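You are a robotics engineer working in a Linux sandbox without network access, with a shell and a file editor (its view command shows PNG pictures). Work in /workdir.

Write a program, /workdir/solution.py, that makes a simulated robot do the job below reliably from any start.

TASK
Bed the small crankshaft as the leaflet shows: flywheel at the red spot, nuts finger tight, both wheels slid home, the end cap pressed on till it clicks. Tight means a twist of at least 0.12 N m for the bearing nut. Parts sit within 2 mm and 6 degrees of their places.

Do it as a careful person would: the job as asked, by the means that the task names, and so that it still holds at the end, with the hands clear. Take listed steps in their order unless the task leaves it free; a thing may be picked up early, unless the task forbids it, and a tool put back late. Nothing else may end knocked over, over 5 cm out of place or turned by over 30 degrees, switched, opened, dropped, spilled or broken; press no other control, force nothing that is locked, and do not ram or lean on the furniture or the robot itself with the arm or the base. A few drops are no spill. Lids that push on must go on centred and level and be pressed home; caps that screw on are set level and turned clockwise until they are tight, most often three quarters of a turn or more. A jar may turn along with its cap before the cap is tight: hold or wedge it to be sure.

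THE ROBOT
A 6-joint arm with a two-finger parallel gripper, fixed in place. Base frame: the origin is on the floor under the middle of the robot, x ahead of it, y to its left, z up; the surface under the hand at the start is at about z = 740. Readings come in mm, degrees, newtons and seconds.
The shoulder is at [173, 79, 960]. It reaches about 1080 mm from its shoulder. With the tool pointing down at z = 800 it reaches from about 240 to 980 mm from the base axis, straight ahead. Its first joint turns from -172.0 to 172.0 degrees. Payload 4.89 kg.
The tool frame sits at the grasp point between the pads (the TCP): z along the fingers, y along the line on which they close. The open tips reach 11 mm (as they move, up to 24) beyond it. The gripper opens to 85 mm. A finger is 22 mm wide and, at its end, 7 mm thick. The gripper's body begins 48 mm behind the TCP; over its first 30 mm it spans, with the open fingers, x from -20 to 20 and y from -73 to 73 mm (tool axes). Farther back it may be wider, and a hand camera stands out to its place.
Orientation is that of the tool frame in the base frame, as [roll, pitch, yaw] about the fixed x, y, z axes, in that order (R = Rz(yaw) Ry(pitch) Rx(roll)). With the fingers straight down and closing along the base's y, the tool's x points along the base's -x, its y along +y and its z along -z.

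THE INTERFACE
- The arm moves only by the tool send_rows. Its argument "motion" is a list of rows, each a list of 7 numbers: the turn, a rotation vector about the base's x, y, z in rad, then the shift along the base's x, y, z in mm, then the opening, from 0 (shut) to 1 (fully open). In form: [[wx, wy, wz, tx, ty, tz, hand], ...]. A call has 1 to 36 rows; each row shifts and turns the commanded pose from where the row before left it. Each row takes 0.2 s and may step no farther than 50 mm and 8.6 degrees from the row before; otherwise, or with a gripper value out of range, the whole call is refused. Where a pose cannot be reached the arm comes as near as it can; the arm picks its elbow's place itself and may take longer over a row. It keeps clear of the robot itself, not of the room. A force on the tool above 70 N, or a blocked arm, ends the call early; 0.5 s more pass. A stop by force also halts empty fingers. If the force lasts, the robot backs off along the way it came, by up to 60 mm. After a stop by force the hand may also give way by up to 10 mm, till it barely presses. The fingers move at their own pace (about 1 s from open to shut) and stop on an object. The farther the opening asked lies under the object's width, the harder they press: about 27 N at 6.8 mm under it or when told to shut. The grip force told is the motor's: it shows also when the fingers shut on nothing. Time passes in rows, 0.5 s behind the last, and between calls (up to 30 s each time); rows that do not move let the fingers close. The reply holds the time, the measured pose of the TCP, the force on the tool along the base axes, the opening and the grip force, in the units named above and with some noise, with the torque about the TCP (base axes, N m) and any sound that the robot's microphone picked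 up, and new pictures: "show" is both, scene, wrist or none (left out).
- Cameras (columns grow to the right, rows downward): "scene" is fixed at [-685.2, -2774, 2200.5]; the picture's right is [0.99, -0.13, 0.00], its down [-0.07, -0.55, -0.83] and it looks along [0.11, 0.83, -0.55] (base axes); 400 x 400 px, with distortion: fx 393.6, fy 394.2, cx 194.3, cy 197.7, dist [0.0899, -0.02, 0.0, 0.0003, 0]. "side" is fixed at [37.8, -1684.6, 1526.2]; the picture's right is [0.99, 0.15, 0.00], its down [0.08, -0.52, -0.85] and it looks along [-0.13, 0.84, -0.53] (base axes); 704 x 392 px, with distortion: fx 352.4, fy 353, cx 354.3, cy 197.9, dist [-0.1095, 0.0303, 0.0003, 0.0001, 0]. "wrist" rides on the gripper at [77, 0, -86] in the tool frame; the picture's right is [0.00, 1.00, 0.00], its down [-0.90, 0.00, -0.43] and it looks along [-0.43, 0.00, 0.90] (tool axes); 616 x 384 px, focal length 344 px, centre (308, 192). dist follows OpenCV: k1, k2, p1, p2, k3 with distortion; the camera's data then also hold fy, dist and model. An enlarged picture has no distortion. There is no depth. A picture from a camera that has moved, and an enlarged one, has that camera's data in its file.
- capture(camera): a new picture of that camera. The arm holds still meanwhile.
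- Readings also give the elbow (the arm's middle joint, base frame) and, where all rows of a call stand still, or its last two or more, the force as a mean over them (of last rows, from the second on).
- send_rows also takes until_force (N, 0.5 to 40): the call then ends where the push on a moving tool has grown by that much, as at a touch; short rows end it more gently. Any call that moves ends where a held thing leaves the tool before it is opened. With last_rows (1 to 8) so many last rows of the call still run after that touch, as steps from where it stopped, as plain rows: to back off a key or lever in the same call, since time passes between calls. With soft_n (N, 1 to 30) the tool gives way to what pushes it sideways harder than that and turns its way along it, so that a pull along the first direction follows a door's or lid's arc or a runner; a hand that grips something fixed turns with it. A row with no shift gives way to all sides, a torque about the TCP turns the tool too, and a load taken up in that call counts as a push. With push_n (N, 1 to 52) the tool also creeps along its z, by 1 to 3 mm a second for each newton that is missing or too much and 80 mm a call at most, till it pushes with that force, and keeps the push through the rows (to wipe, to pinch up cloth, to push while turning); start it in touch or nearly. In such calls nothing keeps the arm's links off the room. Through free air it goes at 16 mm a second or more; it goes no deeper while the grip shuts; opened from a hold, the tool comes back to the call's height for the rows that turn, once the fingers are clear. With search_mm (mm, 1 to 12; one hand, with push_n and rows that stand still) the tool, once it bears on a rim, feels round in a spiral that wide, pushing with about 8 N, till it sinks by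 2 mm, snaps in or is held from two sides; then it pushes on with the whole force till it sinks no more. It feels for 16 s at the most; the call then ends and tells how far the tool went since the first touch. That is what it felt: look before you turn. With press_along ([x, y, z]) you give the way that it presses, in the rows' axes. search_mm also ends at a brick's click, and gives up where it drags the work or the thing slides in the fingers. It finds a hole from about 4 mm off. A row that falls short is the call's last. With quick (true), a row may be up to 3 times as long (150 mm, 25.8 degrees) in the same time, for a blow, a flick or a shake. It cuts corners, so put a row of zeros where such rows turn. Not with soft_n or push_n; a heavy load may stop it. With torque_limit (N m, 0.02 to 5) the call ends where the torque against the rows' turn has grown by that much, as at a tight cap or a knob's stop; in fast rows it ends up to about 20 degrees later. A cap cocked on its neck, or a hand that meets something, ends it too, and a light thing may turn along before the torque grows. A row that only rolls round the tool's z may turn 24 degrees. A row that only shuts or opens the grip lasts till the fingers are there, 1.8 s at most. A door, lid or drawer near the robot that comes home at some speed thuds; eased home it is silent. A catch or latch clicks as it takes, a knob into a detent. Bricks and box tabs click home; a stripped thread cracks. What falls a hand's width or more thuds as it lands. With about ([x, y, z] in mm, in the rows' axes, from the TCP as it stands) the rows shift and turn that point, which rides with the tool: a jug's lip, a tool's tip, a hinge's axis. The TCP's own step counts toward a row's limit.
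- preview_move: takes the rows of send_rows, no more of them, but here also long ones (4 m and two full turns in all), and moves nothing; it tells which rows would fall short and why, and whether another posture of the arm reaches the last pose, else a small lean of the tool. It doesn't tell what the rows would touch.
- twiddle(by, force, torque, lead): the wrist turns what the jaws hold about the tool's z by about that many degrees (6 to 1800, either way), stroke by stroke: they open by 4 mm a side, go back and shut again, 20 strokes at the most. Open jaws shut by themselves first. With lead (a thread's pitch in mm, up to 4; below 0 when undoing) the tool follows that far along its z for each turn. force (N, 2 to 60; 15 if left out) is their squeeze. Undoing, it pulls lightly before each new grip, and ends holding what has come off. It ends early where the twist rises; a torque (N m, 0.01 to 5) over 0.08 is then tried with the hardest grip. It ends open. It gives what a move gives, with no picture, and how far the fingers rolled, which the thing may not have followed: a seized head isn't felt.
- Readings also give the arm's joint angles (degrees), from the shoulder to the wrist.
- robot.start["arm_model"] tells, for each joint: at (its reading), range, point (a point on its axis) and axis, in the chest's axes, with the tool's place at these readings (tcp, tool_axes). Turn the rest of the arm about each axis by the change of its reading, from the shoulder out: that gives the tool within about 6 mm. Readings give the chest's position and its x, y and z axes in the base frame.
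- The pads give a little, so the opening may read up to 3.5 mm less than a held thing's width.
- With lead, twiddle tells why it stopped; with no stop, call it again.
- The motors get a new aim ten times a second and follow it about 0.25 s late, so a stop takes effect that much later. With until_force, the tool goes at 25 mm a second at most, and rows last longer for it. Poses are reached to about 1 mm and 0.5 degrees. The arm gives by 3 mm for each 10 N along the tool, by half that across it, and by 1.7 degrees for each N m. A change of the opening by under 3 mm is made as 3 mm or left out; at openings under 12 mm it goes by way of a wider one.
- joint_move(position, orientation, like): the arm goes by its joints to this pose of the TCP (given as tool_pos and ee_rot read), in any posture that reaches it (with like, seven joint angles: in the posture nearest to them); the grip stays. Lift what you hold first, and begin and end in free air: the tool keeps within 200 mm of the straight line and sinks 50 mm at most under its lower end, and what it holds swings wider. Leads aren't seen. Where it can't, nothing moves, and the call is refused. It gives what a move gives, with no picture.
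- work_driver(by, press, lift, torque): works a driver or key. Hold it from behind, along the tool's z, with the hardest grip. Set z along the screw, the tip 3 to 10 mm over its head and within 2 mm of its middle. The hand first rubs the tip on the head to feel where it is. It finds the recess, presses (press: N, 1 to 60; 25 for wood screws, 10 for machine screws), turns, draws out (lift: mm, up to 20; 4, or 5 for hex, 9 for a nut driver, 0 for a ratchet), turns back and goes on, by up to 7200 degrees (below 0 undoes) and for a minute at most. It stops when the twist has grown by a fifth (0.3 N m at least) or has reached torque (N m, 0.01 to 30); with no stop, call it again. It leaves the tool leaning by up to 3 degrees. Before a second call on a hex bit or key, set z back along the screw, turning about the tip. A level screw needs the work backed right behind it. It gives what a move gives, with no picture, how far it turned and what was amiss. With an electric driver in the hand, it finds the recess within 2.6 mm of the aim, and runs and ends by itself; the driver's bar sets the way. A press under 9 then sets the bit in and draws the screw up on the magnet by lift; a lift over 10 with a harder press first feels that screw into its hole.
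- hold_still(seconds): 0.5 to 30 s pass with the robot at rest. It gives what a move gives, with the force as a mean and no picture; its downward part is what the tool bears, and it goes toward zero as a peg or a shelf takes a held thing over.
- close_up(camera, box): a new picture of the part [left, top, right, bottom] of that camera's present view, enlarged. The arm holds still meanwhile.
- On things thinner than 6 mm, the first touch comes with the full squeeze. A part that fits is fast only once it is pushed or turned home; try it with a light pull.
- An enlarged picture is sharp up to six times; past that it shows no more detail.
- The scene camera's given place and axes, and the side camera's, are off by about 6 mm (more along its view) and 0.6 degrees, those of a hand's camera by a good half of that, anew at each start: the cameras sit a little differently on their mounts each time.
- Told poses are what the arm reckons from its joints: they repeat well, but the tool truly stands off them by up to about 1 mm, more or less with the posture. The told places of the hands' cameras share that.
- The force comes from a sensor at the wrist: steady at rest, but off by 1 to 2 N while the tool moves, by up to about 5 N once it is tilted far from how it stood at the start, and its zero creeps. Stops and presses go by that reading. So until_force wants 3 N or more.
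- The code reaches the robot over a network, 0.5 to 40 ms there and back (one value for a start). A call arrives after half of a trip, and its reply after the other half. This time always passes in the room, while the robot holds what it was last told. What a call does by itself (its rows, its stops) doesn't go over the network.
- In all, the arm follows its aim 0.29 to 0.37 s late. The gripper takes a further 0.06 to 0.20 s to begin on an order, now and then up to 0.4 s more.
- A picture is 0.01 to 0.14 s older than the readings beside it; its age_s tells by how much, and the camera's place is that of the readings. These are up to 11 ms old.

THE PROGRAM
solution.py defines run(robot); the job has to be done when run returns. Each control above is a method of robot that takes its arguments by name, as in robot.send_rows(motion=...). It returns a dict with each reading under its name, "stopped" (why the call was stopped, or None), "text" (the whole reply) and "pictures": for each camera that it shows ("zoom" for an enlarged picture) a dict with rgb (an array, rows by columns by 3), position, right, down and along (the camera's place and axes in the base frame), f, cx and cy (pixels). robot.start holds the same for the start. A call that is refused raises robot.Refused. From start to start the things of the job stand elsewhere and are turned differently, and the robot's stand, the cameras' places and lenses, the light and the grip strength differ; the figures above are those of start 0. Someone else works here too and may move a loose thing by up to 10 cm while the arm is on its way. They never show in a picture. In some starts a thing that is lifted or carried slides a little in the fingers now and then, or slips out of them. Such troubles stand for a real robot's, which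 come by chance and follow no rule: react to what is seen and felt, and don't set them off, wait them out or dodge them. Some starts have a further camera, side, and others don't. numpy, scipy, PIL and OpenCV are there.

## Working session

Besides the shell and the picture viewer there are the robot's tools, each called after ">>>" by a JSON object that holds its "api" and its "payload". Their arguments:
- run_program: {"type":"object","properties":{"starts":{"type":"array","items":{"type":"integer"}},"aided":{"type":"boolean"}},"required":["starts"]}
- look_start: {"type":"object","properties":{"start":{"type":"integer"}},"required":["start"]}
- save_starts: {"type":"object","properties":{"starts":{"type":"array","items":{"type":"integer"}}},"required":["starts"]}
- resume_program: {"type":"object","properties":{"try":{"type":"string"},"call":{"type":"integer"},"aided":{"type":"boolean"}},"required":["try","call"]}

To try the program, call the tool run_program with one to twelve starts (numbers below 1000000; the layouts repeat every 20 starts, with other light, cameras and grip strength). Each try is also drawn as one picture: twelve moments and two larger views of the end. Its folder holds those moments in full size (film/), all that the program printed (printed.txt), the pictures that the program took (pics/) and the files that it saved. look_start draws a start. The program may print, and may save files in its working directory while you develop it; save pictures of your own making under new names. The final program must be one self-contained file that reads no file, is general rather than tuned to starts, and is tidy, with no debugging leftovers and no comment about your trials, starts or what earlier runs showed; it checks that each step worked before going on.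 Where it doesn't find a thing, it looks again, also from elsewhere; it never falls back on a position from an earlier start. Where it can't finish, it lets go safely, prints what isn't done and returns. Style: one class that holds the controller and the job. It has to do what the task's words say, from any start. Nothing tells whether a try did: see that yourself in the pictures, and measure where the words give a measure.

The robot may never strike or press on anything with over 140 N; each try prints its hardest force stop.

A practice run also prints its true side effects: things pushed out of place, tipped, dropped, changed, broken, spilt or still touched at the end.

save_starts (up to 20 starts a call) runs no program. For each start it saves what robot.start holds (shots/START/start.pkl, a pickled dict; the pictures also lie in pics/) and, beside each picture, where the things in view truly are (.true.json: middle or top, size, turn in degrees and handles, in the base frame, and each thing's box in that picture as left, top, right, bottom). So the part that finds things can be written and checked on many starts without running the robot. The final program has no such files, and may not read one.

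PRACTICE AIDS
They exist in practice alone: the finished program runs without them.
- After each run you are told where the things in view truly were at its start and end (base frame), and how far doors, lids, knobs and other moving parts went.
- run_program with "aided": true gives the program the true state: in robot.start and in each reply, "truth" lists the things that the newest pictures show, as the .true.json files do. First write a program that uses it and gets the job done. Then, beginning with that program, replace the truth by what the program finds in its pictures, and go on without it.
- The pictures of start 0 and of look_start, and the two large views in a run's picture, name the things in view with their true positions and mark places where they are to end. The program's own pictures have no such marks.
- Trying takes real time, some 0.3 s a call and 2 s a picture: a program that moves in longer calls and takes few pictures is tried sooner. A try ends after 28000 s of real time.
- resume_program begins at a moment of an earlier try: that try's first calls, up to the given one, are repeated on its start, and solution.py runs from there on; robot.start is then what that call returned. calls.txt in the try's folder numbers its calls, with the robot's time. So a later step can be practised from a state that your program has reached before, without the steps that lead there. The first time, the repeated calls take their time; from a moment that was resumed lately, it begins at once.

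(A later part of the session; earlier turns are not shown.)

View /workdir/dev/all0.png

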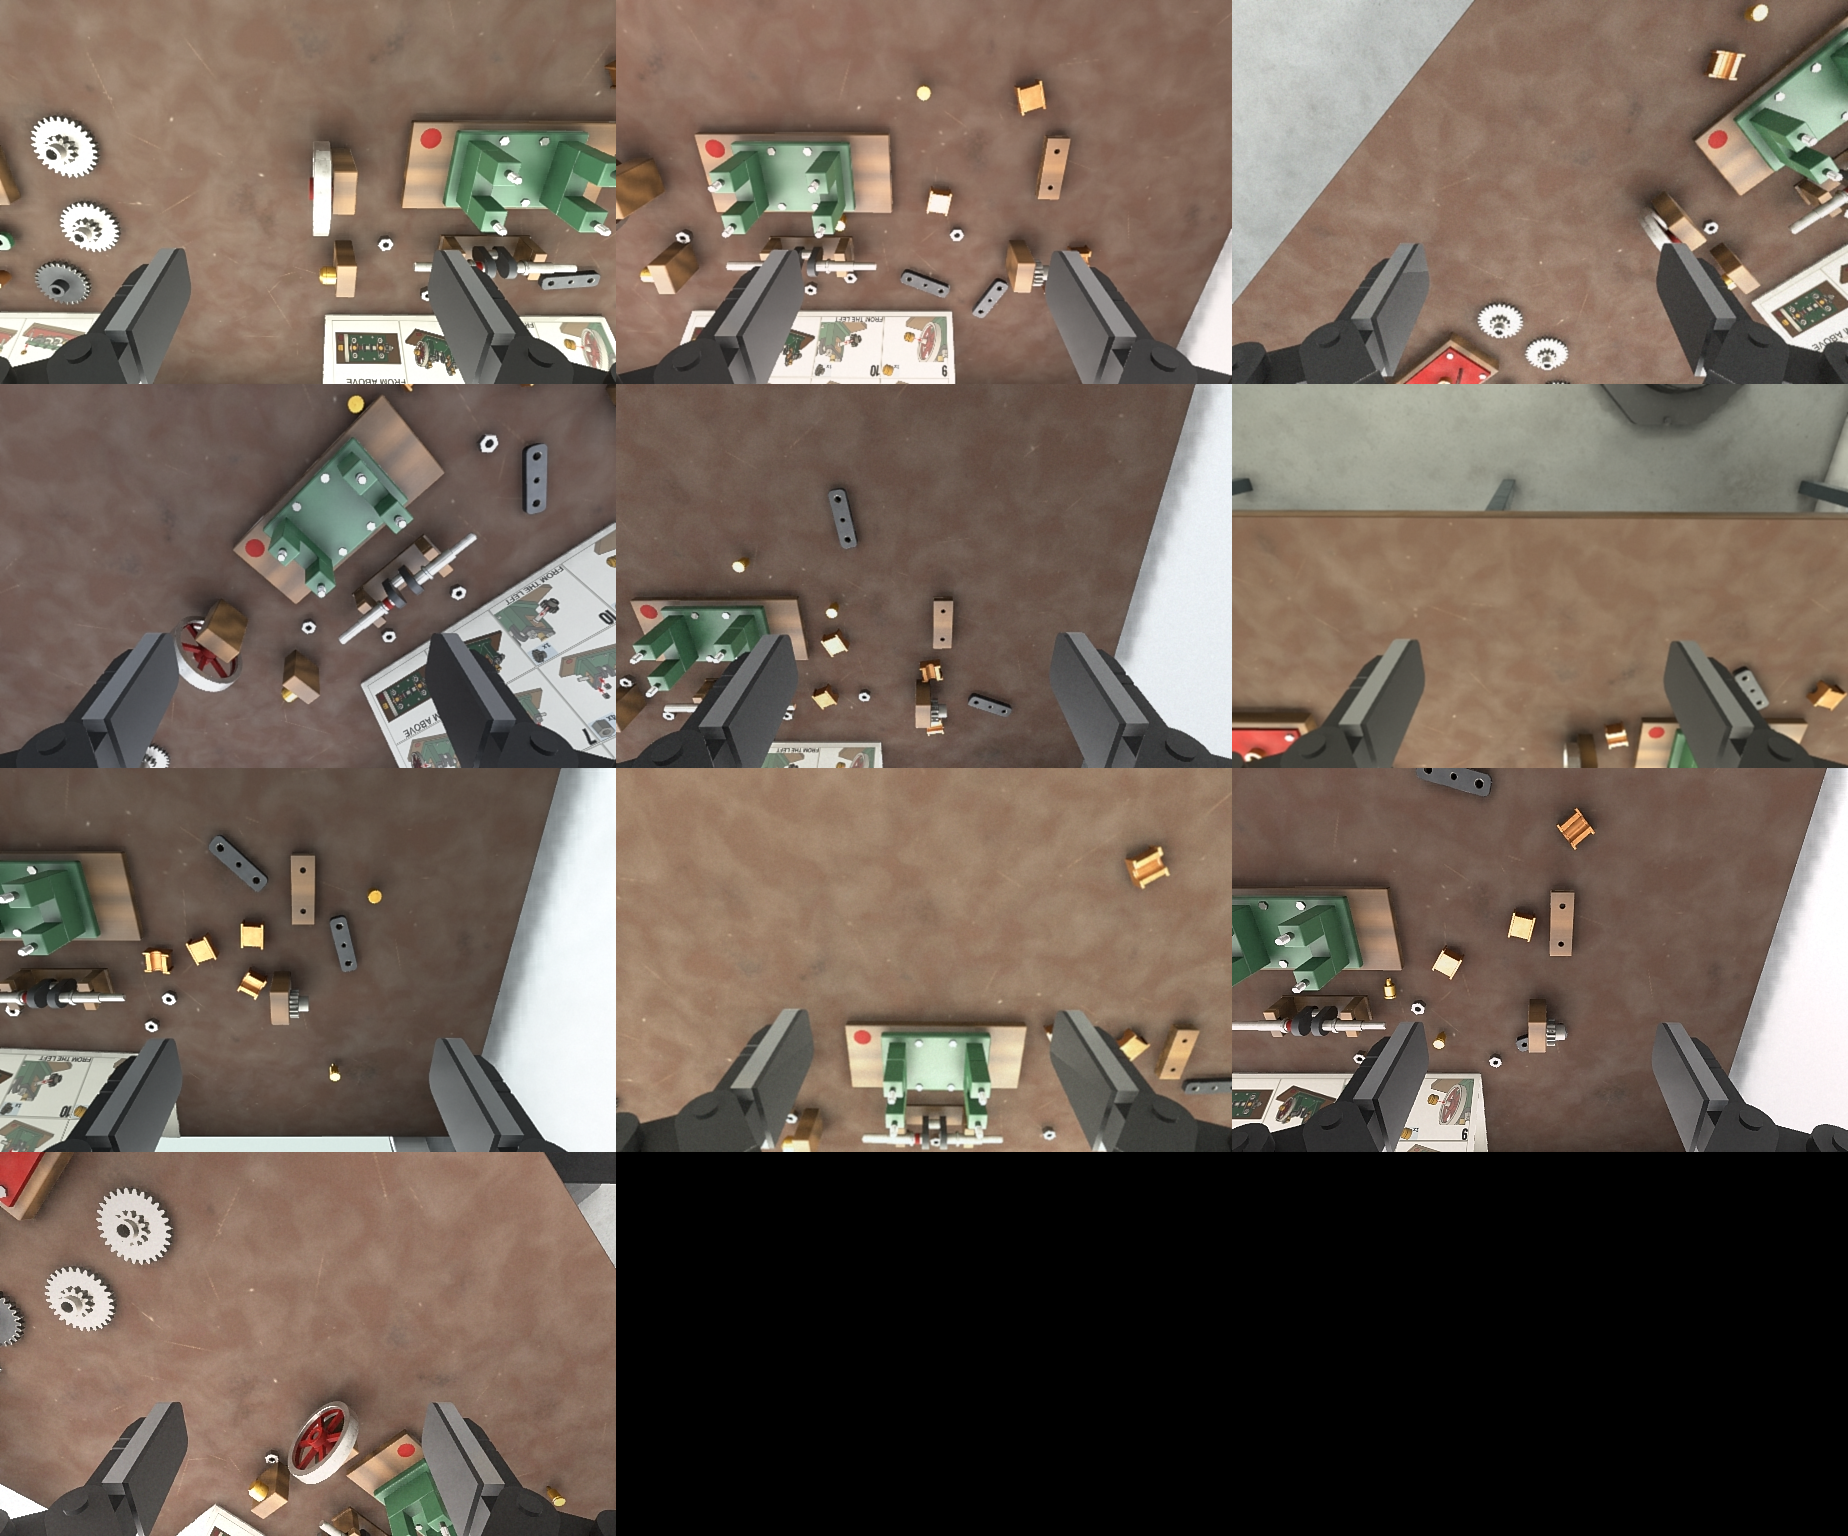

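View /workdir/dev/all1.png

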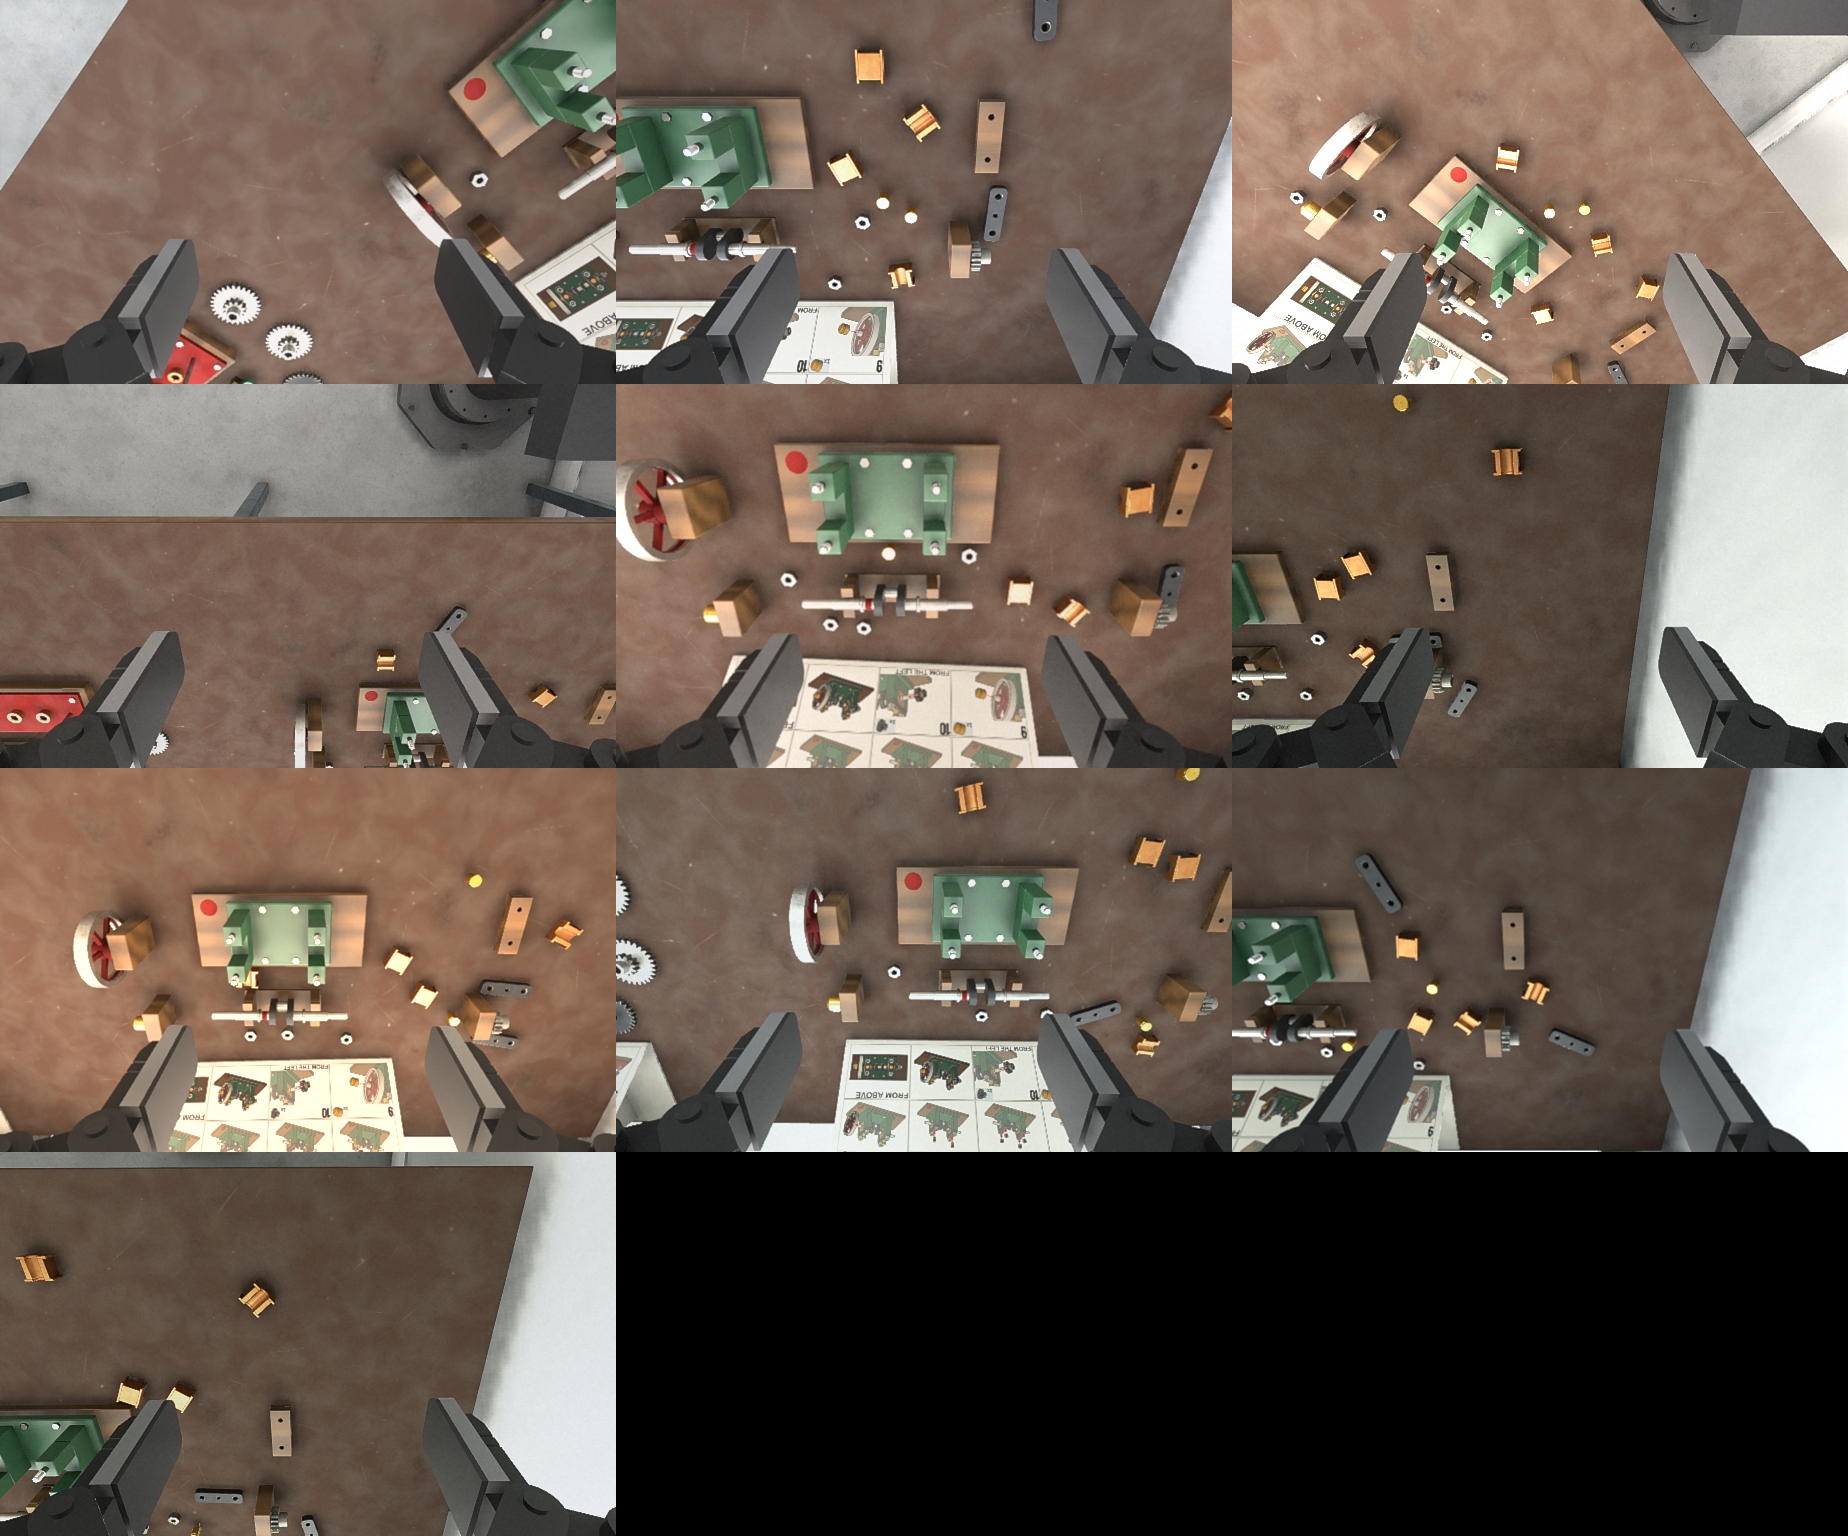

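```bash
cd /workdir; cat > dev/lib.py <<'E'
import numpy as np, json, pickle
from scipy.spatial.transform import Rotation as Rot
from PIL import Image
def Rdown(yaw=0.0, pitch=0.0):
    return Rot.from_euler('z',yaw,degrees=True).as_matrix()@Rot.from_euler('y',pitch,degrees=True).as_matrix()@np.diag([-1.,1,-1])
class X:
    def __init__(s,robot):
        s.r=robot; s.last=robot.start; s.hand=1.0; s.n=0
    def pose(s):
        return np.array(s.last['tool_pos'],float), Rot.from_euler('xyz',s.last['ee_rot'],degrees=True).as_matrix()
    def go(s,p,R=None,hand=None,step=45,**kw):
        p0,R0=s.pose()
        if R is None: R=R0
        if hand is not None: s.hand=hand
        d=np.array(p,float)-p0; w=Rot.from_matrix(R@R0.T).as_rotvec()
        n=int(max(1,np.ceil(np.linalg.norm(d)/step),np.ceil(np.degrees(np.linalg.norm(w))/8)))
        s.last=s.r.send_rows(motion=[[*(w/n),*(d/n),s.hand]]*n,**kw)
        return s.last
    def shot(s,name,box=None):
        r=s.r.capture(camera='wrist') if box is None else s.r.close_up(camera='wrist',box=box)
        p=list(r['pictures'].values())[0]
        Image.fromarray(p['rgb']).save(name+'.png')
        pickle.dump(r,open(name+'.pkl','wb'))
        return r
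    def look(s,target,dist,yaw=0,pitch=0):
        R=Rdown(yaw,pitch)
        cam=np.array(target)-dist*(R@np.array([-.43,0,.9029]))
        return s.go(cam-R@np.array([77,0,-86.]),R)
E
cat dev/lib.py > solution.py; cat >> solution.py <<'E'
def run(robot):
    x=X(robot)
    print(robot.start.keys())
    r=x.look([980,-100,830],400,0,-15); print(r['text'])
    r=x.shot('leaf'); print(r['text']); print(r.keys())
    for i,b in enumerate([[150,60,310,160],[300,60,460,160],[150,140,310,240],[300,140,460,240]]):
        r=x.shot(f'leafz{i}',b)
    print(r['text']); print({a:(b if a!='rgb' else b.shape) for a,b in r['pictures']['zoom'].items()})
E
```

```text
(no output)
```

>>> {"api": "run_program", "payload": {"starts": [1], "aided": true}}

```text
start 1: the program ran to its end; ended at 3 s after 6 calls; force stops 0; side effects: none; picture: runs/003_start1/film.png
truly, at the start (base frame, mm): small crankshaft middle [780.0, -143.0, 774.0], turned 180.0 degrees; half bearing middle [698.0, 44.0, 749.0], turned -99.0 degrees; bearing keep middle [844.0, 26.0, 745.0], turned 65.0 degrees; wick oiler middle [726.0, -90.0, 754.0], turned -21.0 degrees; half bearing middle [791.0, 252.0, 749.0], turned -85.0 degrees; half bearing middle [559.0, 148.0, 749.0], turned -72.0 degrees; bearing keep middle [873.0, 129.0, 745.0], turned -28.0 degrees; wick oiler middle [552.0, 23.0, 754.0], turned 114.0 degrees; flywheel middle [665.0, -364.0, 801.0], turned 90.0 degrees; road pinion middle [790.0, 185.0, 784.0], turned -90.0 degrees; bearing nut middle [752.0, 71.0, 745.0], turned 150.0 degrees; bearing nut middle [830.0, -88.0, 745.0], turned 86.0 degrees; bearing nut middle [853.0, -151.0, 745.0], turned 52.0 degrees; bearing nut middle [758.0, -319.0, 745.0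], turned -62.0 degrees; end cap middle [795.0, -352.0, 784.0], turned 90.0 degrees
truly, at the end (base frame, mm): small crankshaft middle [780.0, -143.0, 774.0], turned 180.0 degrees; half bearing middle [850.0, 232.0, 749.0], turned -126.0 degrees; bearing keep middle [844.0, 26.0, 745.0], turned 65.0 degrees; half bearing middle [559.0, 148.0, 749.0], turned -72.0 degrees; bearing keep middle [873.0, 129.0, 745.0], turned -28.0 degrees; flywheel middle [665.0, -364.0, 801.0], turned 90.0 degrees; road pinion middle [790.0, 185.0, 784.0], turned -90.0 degrees; bearing nut middle [830.0, -88.0, 745.0], turned 86.0 degrees; bearing nut middle [853.0, -151.0, 745.0], turned 52.0 degrees; end cap middle [795.0, -352.0, 784.0], turned 90.0 degrees; leaflet middle [999.0, -140.0, 873.0], turned -90.0 degrees
dict_keys(['stopped', 'text', 'clock', 'tool_pos', 'ee_rot', 'ft_force', 'wrist_torque', 'width', 'gripper_force', 'joint angles', 'elbow', 'chest position', 'chest axes', 'truth', 'pictures', 'arm_model'])
clock: 2.1
tool_pos: [816.9, -100.3, 1070.8]
ee_rot: [-180.0, 14.6, -180.0]
ft_force: [-0.5, 0.0, 0.1]
wrist_torque: [-0.02, -0.08, 0.0]
width: 85.2
gripper_force: 0.0
joint angles: [-19.2, 28.7, 0.0, 68.8, 111.4, 85.2, -18.7]
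elbow: [255.1, -61.1, 1333.1]
joints allow a turn about the tool's z of: [190.0, -150.0]
chest position: [0.1, -0.1, 960.1]
chest axes: [[1.0, -0.0001, 0.0], [0.0001, 1.0, 0.0], [0.0, 0.0, 1.0]]
taken
dict_keys(['stopped', 'text', 'taken', 'truth', 'pictures'])
3.84 times; it has an f, cx and cy of its own
{'position': array([ 720.6,  -99.3, 1133.6]), 'right': array([5.e-04, 1.e+00, 1.e-04]), 'down': array([ 7.633e-01, -5.000e-04,  6.460e-01]), 'along': array([ 6.460e-01, -3.000e-04, -7.633e-01]), 'f': 1320.9, 'cx': 31.5, 'cy': 199.7, 'age_s': 0.026, 'rgb': (384, 616, 3)}
```

```bash
cd /workdir; ls -R runs/003_start1; cat runs/003_start1/calls.txt
```

```text
runs/003_start1:
calls.txt
film
film.png
leaf.pkl
leaf.png
leafz0.pkl
leafz0.png
leafz1.pkl
leafz1.png
leafz2.pkl
leafz2.png
leafz3.pkl
leafz3.png
pics
printed.txt
solution.py

runs/003_start1/film:
00_0s.png
01_0s.png
02_0s.png
03_0s.png
04_0s.png
05_0s.png
06_3s.png
07_3s.png
08_3s.png
09_3s.png
10_3s.png
11_3s.png

runs/003_start1/pics:
000_scene.json
000_scene.png
000_side.json
000_side.png
000_wrist.json
000_wrist.png
002_wrist.json
002_wrist.png
003_zoom.json
003_zoom.png
004_zoom.json
004_zoom.png
005_zoom.json
005_zoom.png
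006_zoom.json
006_zoom.png
1 2.1 s send_rows
2 2.1 s capture
3 2.3 s close_up
4 2.4 s close_up
5 2.5 s close_up
6 2.6 s close_up
```

View /workdir/runs/003_start1/film.png

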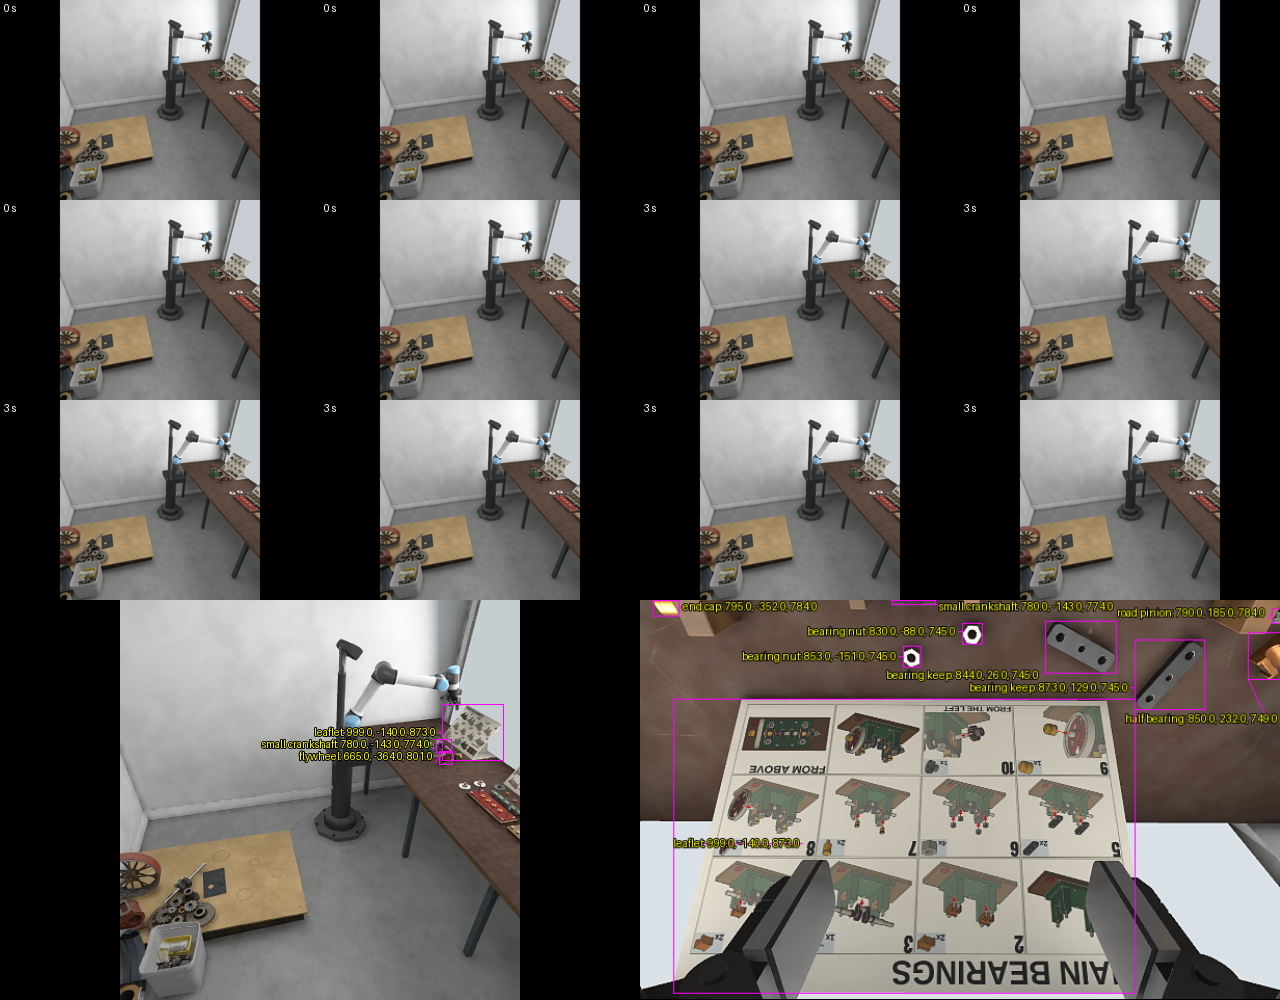

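```bash
cd /workdir; cat dev/lib.py > solution.py; cat >> solution.py <<'E'
def run(robot):
    x=X(robot)
    r=x.look([1030,-140,930],450,0,-30); print(r['text'])
    r=x.shot('leaf')
    print(r['truth'])
    k=0
    for y in (50,110,170):
        for u in (130,230,330,430):
            x.shot(f'leafz{k}',[u-20,y-5,u+100,y+70]); k+=1
E
```

```text
(no output)
```

>>> {"api": "run_program", "payload": {"starts": [1], "aided": true}}

```text
start 1: the program ran to its end; ended at 4 s after 14 calls; force stops 0; side effects: none; picture: runs/004_start1/film.png
truly, at the start (base frame, mm): small crankshaft middle [780.0, -143.0, 774.0], turned 180.0 degrees; half bearing middle [698.0, 44.0, 749.0], turned -99.0 degrees; bearing keep middle [844.0, 26.0, 745.0], turned 65.0 degrees; wick oiler middle [726.0, -90.0, 754.0], turned -21.0 degrees; half bearing middle [791.0, 252.0, 749.0], turned -85.0 degrees; half bearing middle [559.0, 148.0, 749.0], turned -72.0 degrees; bearing keep middle [873.0, 129.0, 745.0], turned -28.0 degrees; wick oiler middle [552.0, 23.0, 754.0], turned 114.0 degrees; flywheel middle [665.0, -364.0, 801.0], turned 90.0 degrees; road pinion middle [790.0, 185.0, 784.0], turned -90.0 degrees; bearing nut middle [752.0, 71.0, 745.0], turned 150.0 degrees; bearing nut middle [830.0, -88.0, 745.0], turned 86.0 degrees; bearing nut middle [853.0, -151.0, 745.0], turned 52.0 degrees; bearing nut middle [758.0, -319.0, 745.0], turned -62.0 degrees; end cap middle [795.0, -352.0, 784.0], turned 90.0 degrees
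truly, at the end (base frame, mm): small crankshaft middle [780.0, -143.0, 774.0], turned 180.0 degrees; bearing keep middle [844.0, 26.0, 745.0], turned 65.0 degrees; half bearing middle [559.0, 148.0, 749.0], turned -72.0 degrees; bearing keep middle [873.0, 129.0, 745.0], turned -28.0 degrees; flywheel middle [665.0, -364.0, 801.0], turned 90.0 degrees; end cap middle [795.0, -352.0, 784.0], turned 90.0 degrees; leaflet middle [999.0, -140.0, 873.0], turned -90.0 degrees
clock: 2.1
tool_pos: [768.8, -140.2, 1149.3]
ee_rot: [-180.0, 29.9, -179.9]
ft_force: [-0.6, -0.4, 0.0]
wrist_torque: [0.03, -0.11, 0.03]
width: 85.2
gripper_force: 0.0
joint angles: [-26.2, 15.4, 0.0, 82.9, 125.5, 77.2, -23.2]
elbow: [164.1, -44.1, 1370.1]
joints allow a turn about the tool's z of: [190.0, -150.0]
chest position: [0.1, -0.2, 960.1]
chest axes: [[1.0, -0.0001, 0.0], [0.0001, 1.0, 0.0001], [0.0, -0.0001, 1.0]]
[{'name': 'small crankshaft', 'centre': [780.0, -143.0, 774.0], 'size': [47.0, 28.0, 202.0], 'yaw': 180.0, 'tilt': 90, 'foot_top_z': [748.0, 799.0]}, {'name': 'bearing keep', 'centre': [844.0, 26.0, 745.0], 'size': [78.0, 22.0, 10.0], 'yaw': 65.0, 'tilt': 0, 'foot_top_z': [740.0, 750.0]}, {'name': 'half bearing', 'centre': [559.0, 148.0, 749.0], 'size': [28.0, 33.0, 18.0], 'yaw': -72.0, 'tilt': 180, 'foot_top_z': [740.0, 758.0]}, {'name': 'bearing keep', 'centre': [873.0, 129.0, 745.0], 'size': [78.0, 22.0, 10.0], 'yaw': -28.0, 'tilt': 0, 'foot_top_z': [740.0, 750.0]}, {'name': 'flywheel', 'centre': [665.0, -364.0, 801.0], 'size': [100.0, 100.0, 24.0], 'yaw': 90.0, 'tilt': 90, 'foot_top_z': [751.0, 851.0]}, {'name': 'end cap', 'centre': [795.0, -352.0, 784.0], 'size': [22.0, 22.0, 20.0], 'yaw': 90.0, 'tilt': 91, 'foot_top_z': [773.0, 795.0]}, {'name': 'leaflet', 'centre': [999.0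, -140.0, 873.0], 'size': [420.0, 193.0, 265.0], 'yaw': -90.0, 'tilt': 0, 'foot_top_z': [740.0, 1005.0]}]
```

```bash
cd /workdir; python3 - <<'E'
from PIL import Image
W=Image.new('RGB',(616*3,384*4))
d='runs/004_start1/'
for k in range(12):
    j=11-k
    W.paste(Image.open(d+f'leafz{k}.png').rotate(180),(616*(j%3),384*(j//3)))
W.save('dev/a.png')
Image.open(d+'leaf.png').rotate(180).resize((1232,768)).save('dev/b.png')
E
```

```text
(no output)
```

View /workdir/dev/a.png

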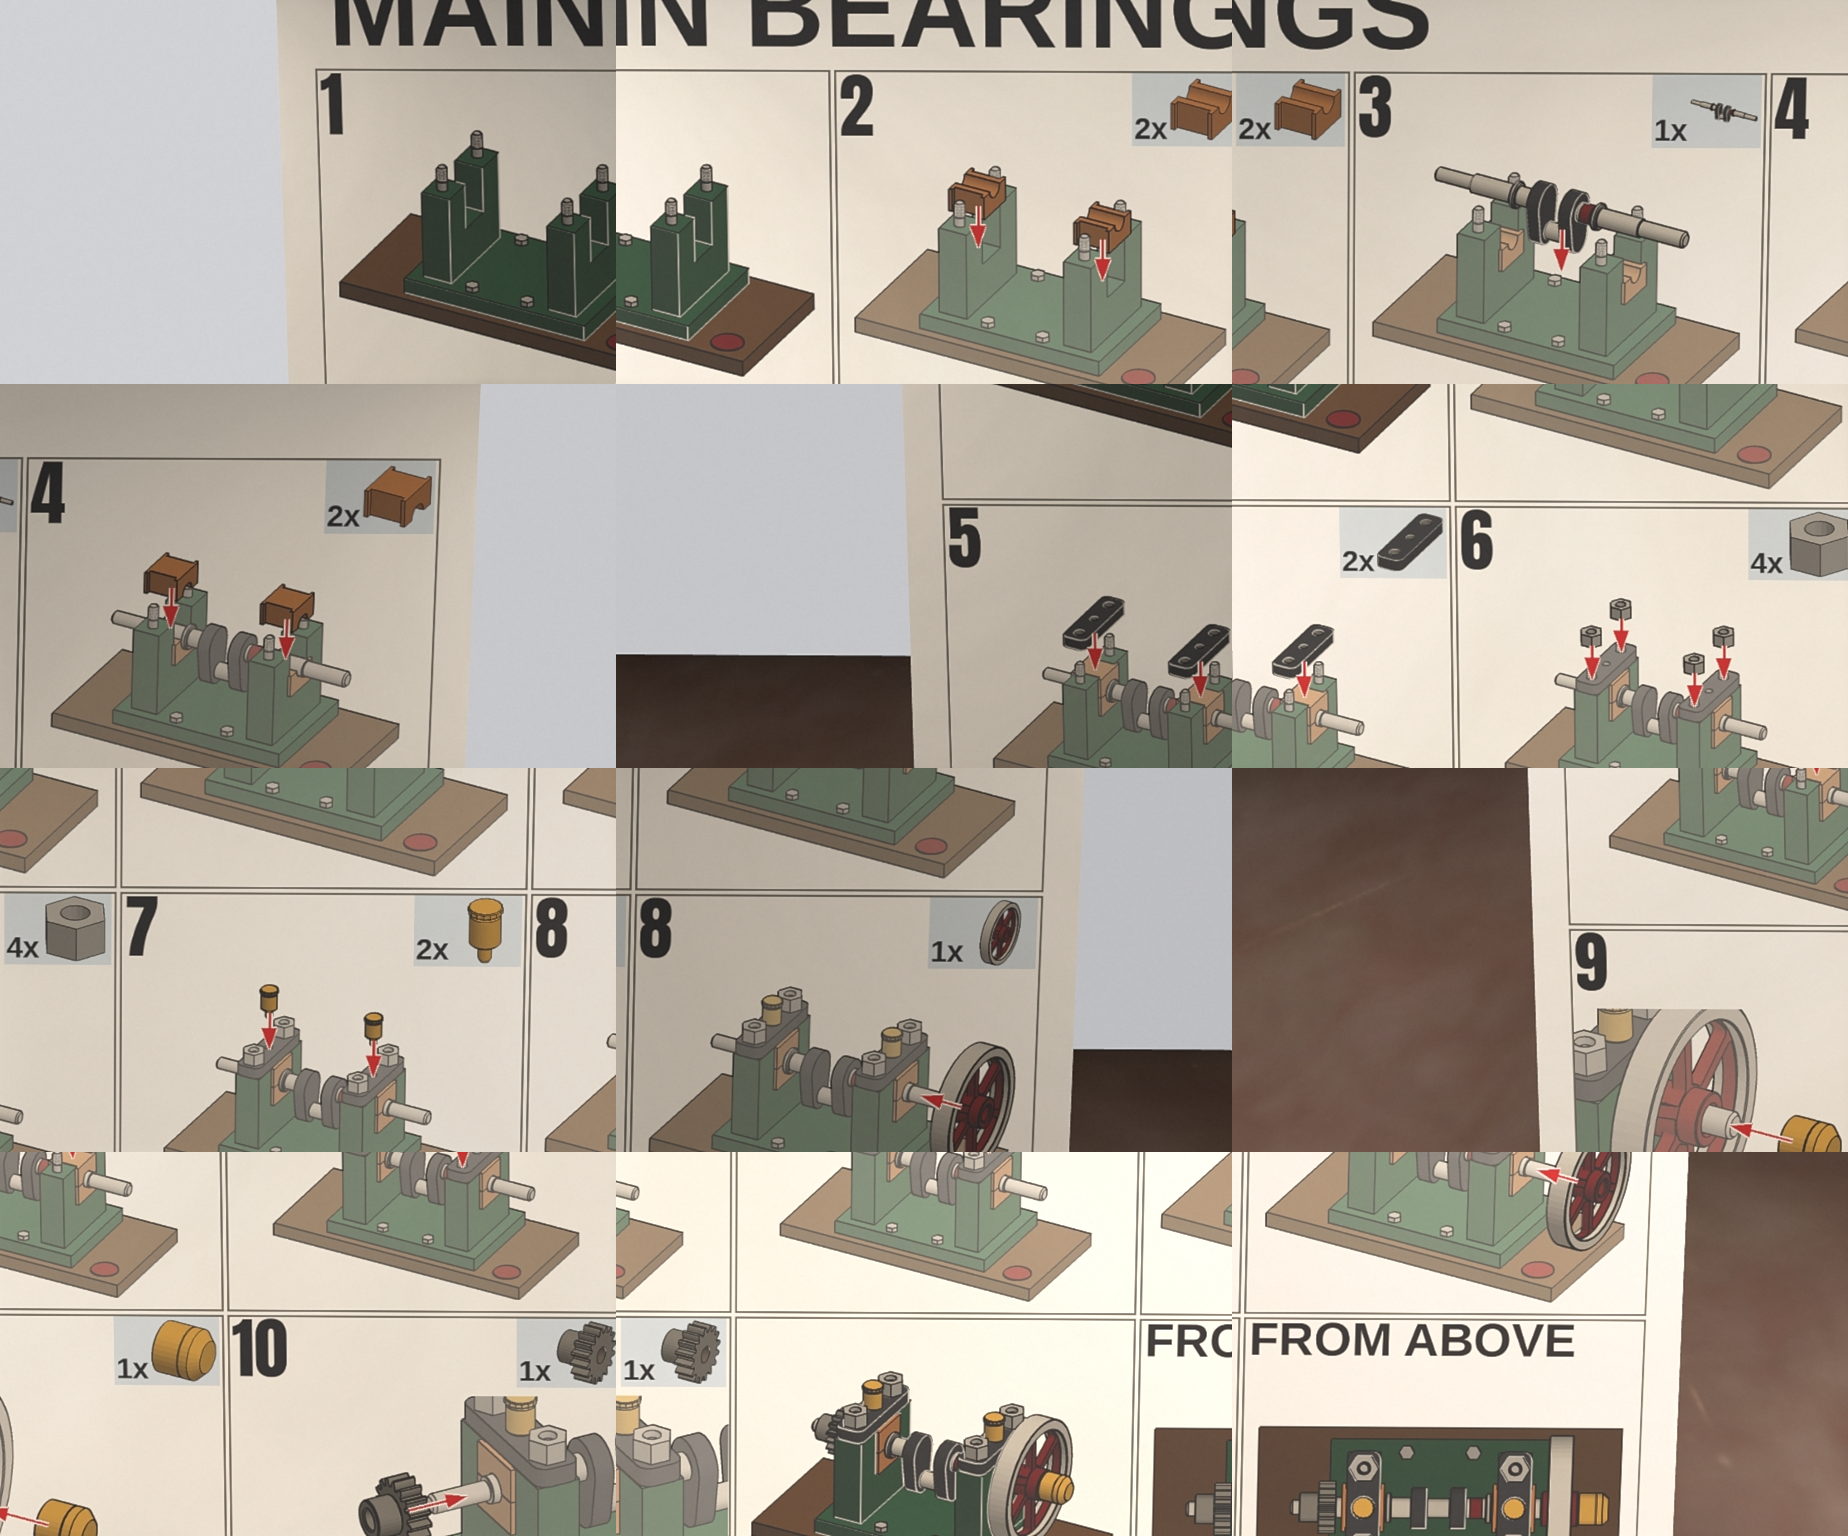

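View /workdir/dev/b.png

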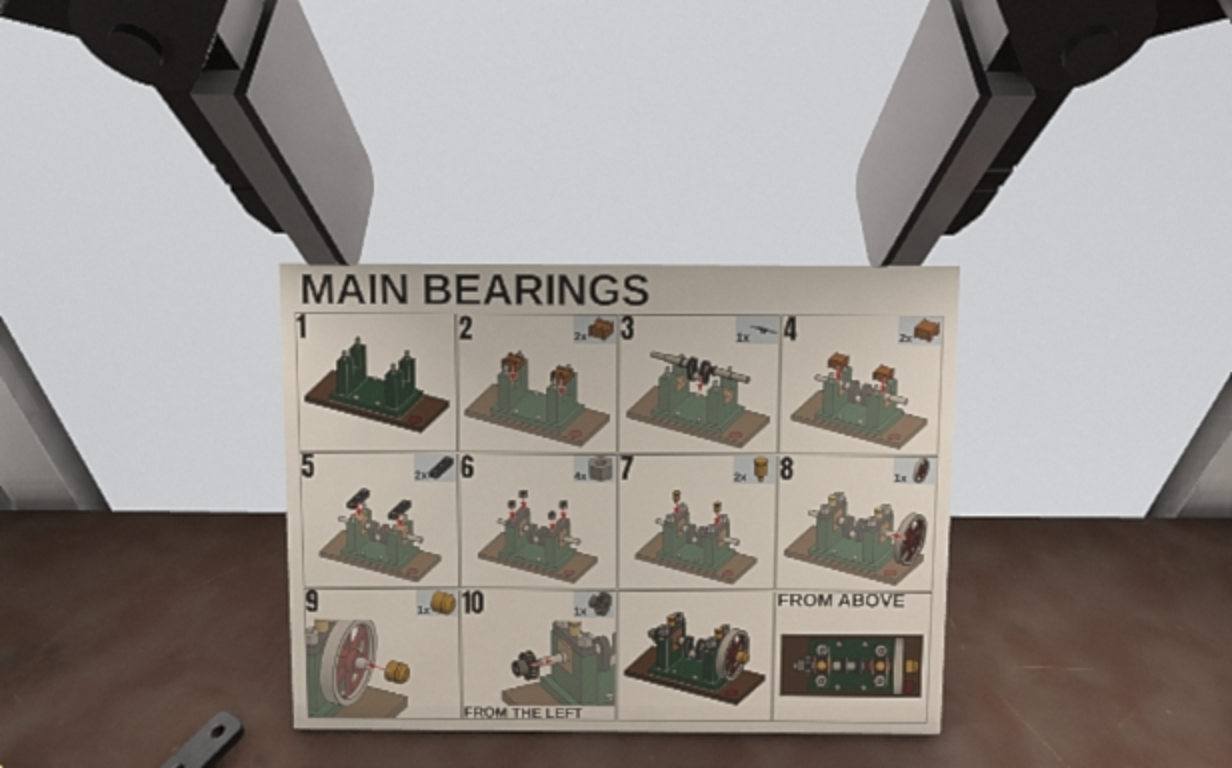

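```bash
cd /workdir; cat dev/lib.py > solution.py; cat >> solution.py <<'E'
def run(robot):
    x=X(robot)
    def Z(name,z):
        w=308/z;h=192/z
        x.shot(name,[308-w,192-h,308+w,192+h])
    B=[660,-140,810]
    for i,(yaw,pitch) in enumerate([(0,25),(0,0),(0,-30),(45,0),(90,0),(90,-30),(-45,0),(-90,0),(-90,-30),(-135,0)]):
        r=x.look(B,290,yaw,pitch); print(i,r['stopped'],r['tool_pos'],r['ee_rot'],r['joint angles'])
        Z(f'base{i}',2.0)
    for nm,T,z in [('crank',[780,-143,774],2),('fly',[665,-364,801],2.5),('cap',[795,-352,784],5),('pin',[790,185,784],5)]:
        for i,(yaw,pitch) in enumerate([(0,25),(0,-20),(70,-20),(-70,-20)]):
            r=x.look(T,300,yaw,pitch); print(nm,i,r['stopped'],r['tool_pos'],r['ee_rot'])
            Z(f'{nm}{i}',z)
    for nm,T,z in [('hbd',[698,44,749],5),('hbu',[850,232,749],5),('keep',[844,26,745],4),('nut',[752,71,745],6),('oil',[552,23,754],6)]:
        for i,(yaw,pitch) in enumerate([(0,25),(0,-25),(-70,-25)]):
            r=x.look(T,250,yaw,pitch); print(nm,i,r['stopped'],r['tool_pos'],r['ee_rot'])
            Z(f'{nm}{i}',z)
E
```

```text
(no output)
```

>>> {"api": "run_program", "payload": {"starts": [1], "aided": true}}

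```text
start 1: the program ran to its end; ended at 111 s after 82 calls; force stops 0; side effects: none; picture: runs/005_start1/film.png
truly, at the start (base frame, mm): small crankshaft middle [780.0, -143.0, 774.0], turned 180.0 degrees; half bearing middle [698.0, 44.0, 749.0], turned -99.0 degrees; bearing keep middle [844.0, 26.0, 745.0], turned 65.0 degrees; wick oiler middle [726.0, -90.0, 754.0], turned -21.0 degrees; half bearing middle [791.0, 252.0, 749.0], turned -85.0 degrees; half bearing middle [559.0, 148.0, 749.0], turned -72.0 degrees; bearing keep middle [873.0, 129.0, 745.0], turned -28.0 degrees; wick oiler middle [552.0, 23.0, 754.0], turned 114.0 degrees; flywheel middle [665.0, -364.0, 801.0], turned 90.0 degrees; road pinion middle [790.0, 185.0, 784.0], turned -90.0 degrees; bearing nut middle [752.0, 71.0, 745.0], turned 150.0 degrees; bearing nut middle [830.0, -88.0, 745.0], turned 86.0 degrees; bearing nut middle [853.0, -151.0, 745.0], turned 52.0 degrees; bearing nut middle [758.0, -319.0, 745.0], turned -62.0 degrees; end cap middle [795.0, -352.0, 784.0], turned 90.0 degrees
truly, at the end (base frame, mm): small crankshaft middle [780.0, -143.0, 774.0], turned 180.0 degrees; half bearing middle [698.0, 44.0, 749.0], turned -99.0 degrees; bearing keep middle [844.0, 26.0, 745.0], turned 65.0 degrees; wick oiler middle [726.0, -90.0, 754.0], turned -21.0 degrees; half bearing middle [559.0, 148.0, 749.0], turned -72.0 degrees; bearing keep middle [873.0, 129.0, 745.0], turned -28.0 degrees; wick oiler middle [552.0, 23.0, 754.0], turned 114.0 degrees; flywheel middle [665.0, -364.0, 801.0], turned 90.0 degrees; bearing nut middle [752.0, 71.0, 745.0], turned 150.0 degrees; end cap middle [795.0, -352.0, 784.0], turned 90.0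 degrees
.9, -27.8]
2 None [531.0, -140.6, 938.6] [-180.0, 29.9, 179.9] [-42.7, -2.5, 0.0, 137.1, 157.6, 70.3, -38.5]
3 None [625.6, -172.9, 985.2] [-180.0, -0.2, -135.0] [-30.0, 15.2, 0.0, 96.2, 111.3, 90.2, -75.0]
4 None [660.2, -188.9, 985.6] [179.8, -0.1, -89.9] [-29.7, 20.1, 0.0, 89.4, 109.4, 90.2, -119.7]
5 None [659.8, -268.8, 939.0] [-179.7, 30.1, -90.0] [-43.9, 34.1, 0.0, 74.8, 87.2, 68.6, -138.0]
6 None [625.6, -107.2, 985.4] [179.7, 0.2, 135.0] [-24.3, 13.0, 0.0, 99.1, 112.3, 89.8, 20.7]
7 None [660.3, -91.9, 985.7] [179.9, -0.2, 90.2] [-21.6, 17.1, 0.0, 93.5, 110.7, 89.8, 68.3]
8 None [659.3, -10.5, 938.8] [-180.0, 29.9, 89.9] [-2.3, 22.3, 0.0, 99.5, 123.1, 119.9, 87.5]
9 None [693.9, -106.2, 986.3] [-180.0, 0.2, 45.1] [-21.5, 21.8, 0.0, 87.0, 108.7, 90.1, 113.4]
crank 0 None [810.9, -142.1, 961.8] [-179.8, -25.1, -180.0]
crank 1 None [667.6, -143.5, 930.1] [179.9, 20.2, 179.9]
crank 2 None [741.5, -247.9, 930.1] [179.9, 19.9, -110.0]
crank 3 None [741.3, -37.7, 930.1] [-179.9, 20.0, 110.0]
fly 0 None [696.0, -364.3, 990.3] [180.0, -24.9, -179.8]
fly 1 None [554.2, -363.2, 957.3] [-179.8, 19.9, -179.8]
fly 2 None [626.7, -469.8, 957.7] [179.8, 20.3, -110.1]
fly 3 None [626.9, -259.3, 957.5] [179.9, 19.9, 109.7]
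cap 0 None [793.4, -336.3, 970.8] [-175.8, -18.3, 168.0]
cap 1 None [682.8, -352.4, 940.3] [179.8, 20.0, 179.9]
cap 2 None [756.7, -457.8, 940.6] [-179.9, 19.9, -110.0]
cap 3 None [756.9, -246.5, 939.8] [179.8, 20.1, 109.8]
pin 0 None [817.9, 171.2, 972.5] [-179.1, -23.5, 177.5]
pin 1 None [677.3, 184.2, 940.3] [-180.0, 19.8, 179.9]
pin 2 None [751.9, 80.0, 940.3] [179.9, 20.3, -110.0]
pin 3 None [752.2, 290.5, 940.4] [-179.8, 20.2, 110.1]
hbd 0 None [729.1, 44.1, 888.9] [179.7, -25.4, -180.0]
hbd 1 None [611.5, 44.3, 863.2] [180.0, 24.9, 180.0]
hbd 2 None [668.6, 125.3, 861.8] [-179.6, 25.2, 110.0]
hbu 0 None [853.0, 218.0, 884.9] [-176.7, -19.0, 170.2]
hbu 1 None [763.3, 231.9, 862.8] [-179.8, 25.0, 179.9]
hbu 2 None [819.6, 313.7, 862.1] [179.9, 24.9, 110.0]
keep 0 None [870.5, 48.9, 882.5] [-177.4, -21.1, 173.4]
keep 1 None [757.1, 26.3, 858.9] [-179.7, 25.0, -179.7]
keep 2 None [814.5, 108.0, 858.8] [179.9, 24.9, 109.6]
nut 0 None [783.7, 70.1, 884.1] [179.5, -24.7, -179.6]
nut 1 None [665.4, 70.6, 858.9] [180.0, 25.1, 179.9]
nut 2 None [721.4, 152.8, 859.0] [-179.9, 24.7, 109.9]
oil 0 None [584.9, 22.9, 892.3] [179.8, -24.9, -180.0]
oil 1 None [464.5, 23.4, 868.0] [-180.0, 25.1, 179.8]
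oil 2 None [522.5, 103.9, 868.0] [-179.9, 24.9, 110.1]
```

```bash
cd /workdir; cat > dev/mont.py <<'E'
import sys
from PIL import Image, ImageDraw
def mont(files,out,cols=3,scale=1.0):
    ims=[Image.open(f).convert('RGB') for f in files]
    w,h=int(ims[0].width*scale),int(ims[0].height*scale)
    rows=(len(ims)+cols-1)//cols
    W=Image.new('RGB',(w*cols,h*rows))
    for i,(f,im) in enumerate(zip(files,ims)):
        im=im.resize((w,h),Image.LANCZOS); ImageDraw.Draw(im).text((3,3),f.split('/')[-1],fill=(0,255,255))
        W.paste(im,(w*(i%cols),h*(i//cols)))
    W.save(out)
if __name__=='__main__':
    mont(sys.argv[4:],sys.argv[1],int(sys.argv[2]),float(sys.argv[3]))
E
d=runs/005_start1; python3 dev/mont.py dev/a.png 3 1 $d/base?.png;  python3 dev/mont.py dev/b.png 3 1 $d/crank?.png $d/fly?.png $d/cap?.png; python3 dev/mont.py dev/c.png 3 1 $d/pin[123].png $d/hbd?.png $d/hbu?.png $d/keep?.png;  python3 dev/mont.py dev/d.png 3 1 $d/nut?.png $d/oil?.png
```

```text
(no output)
```

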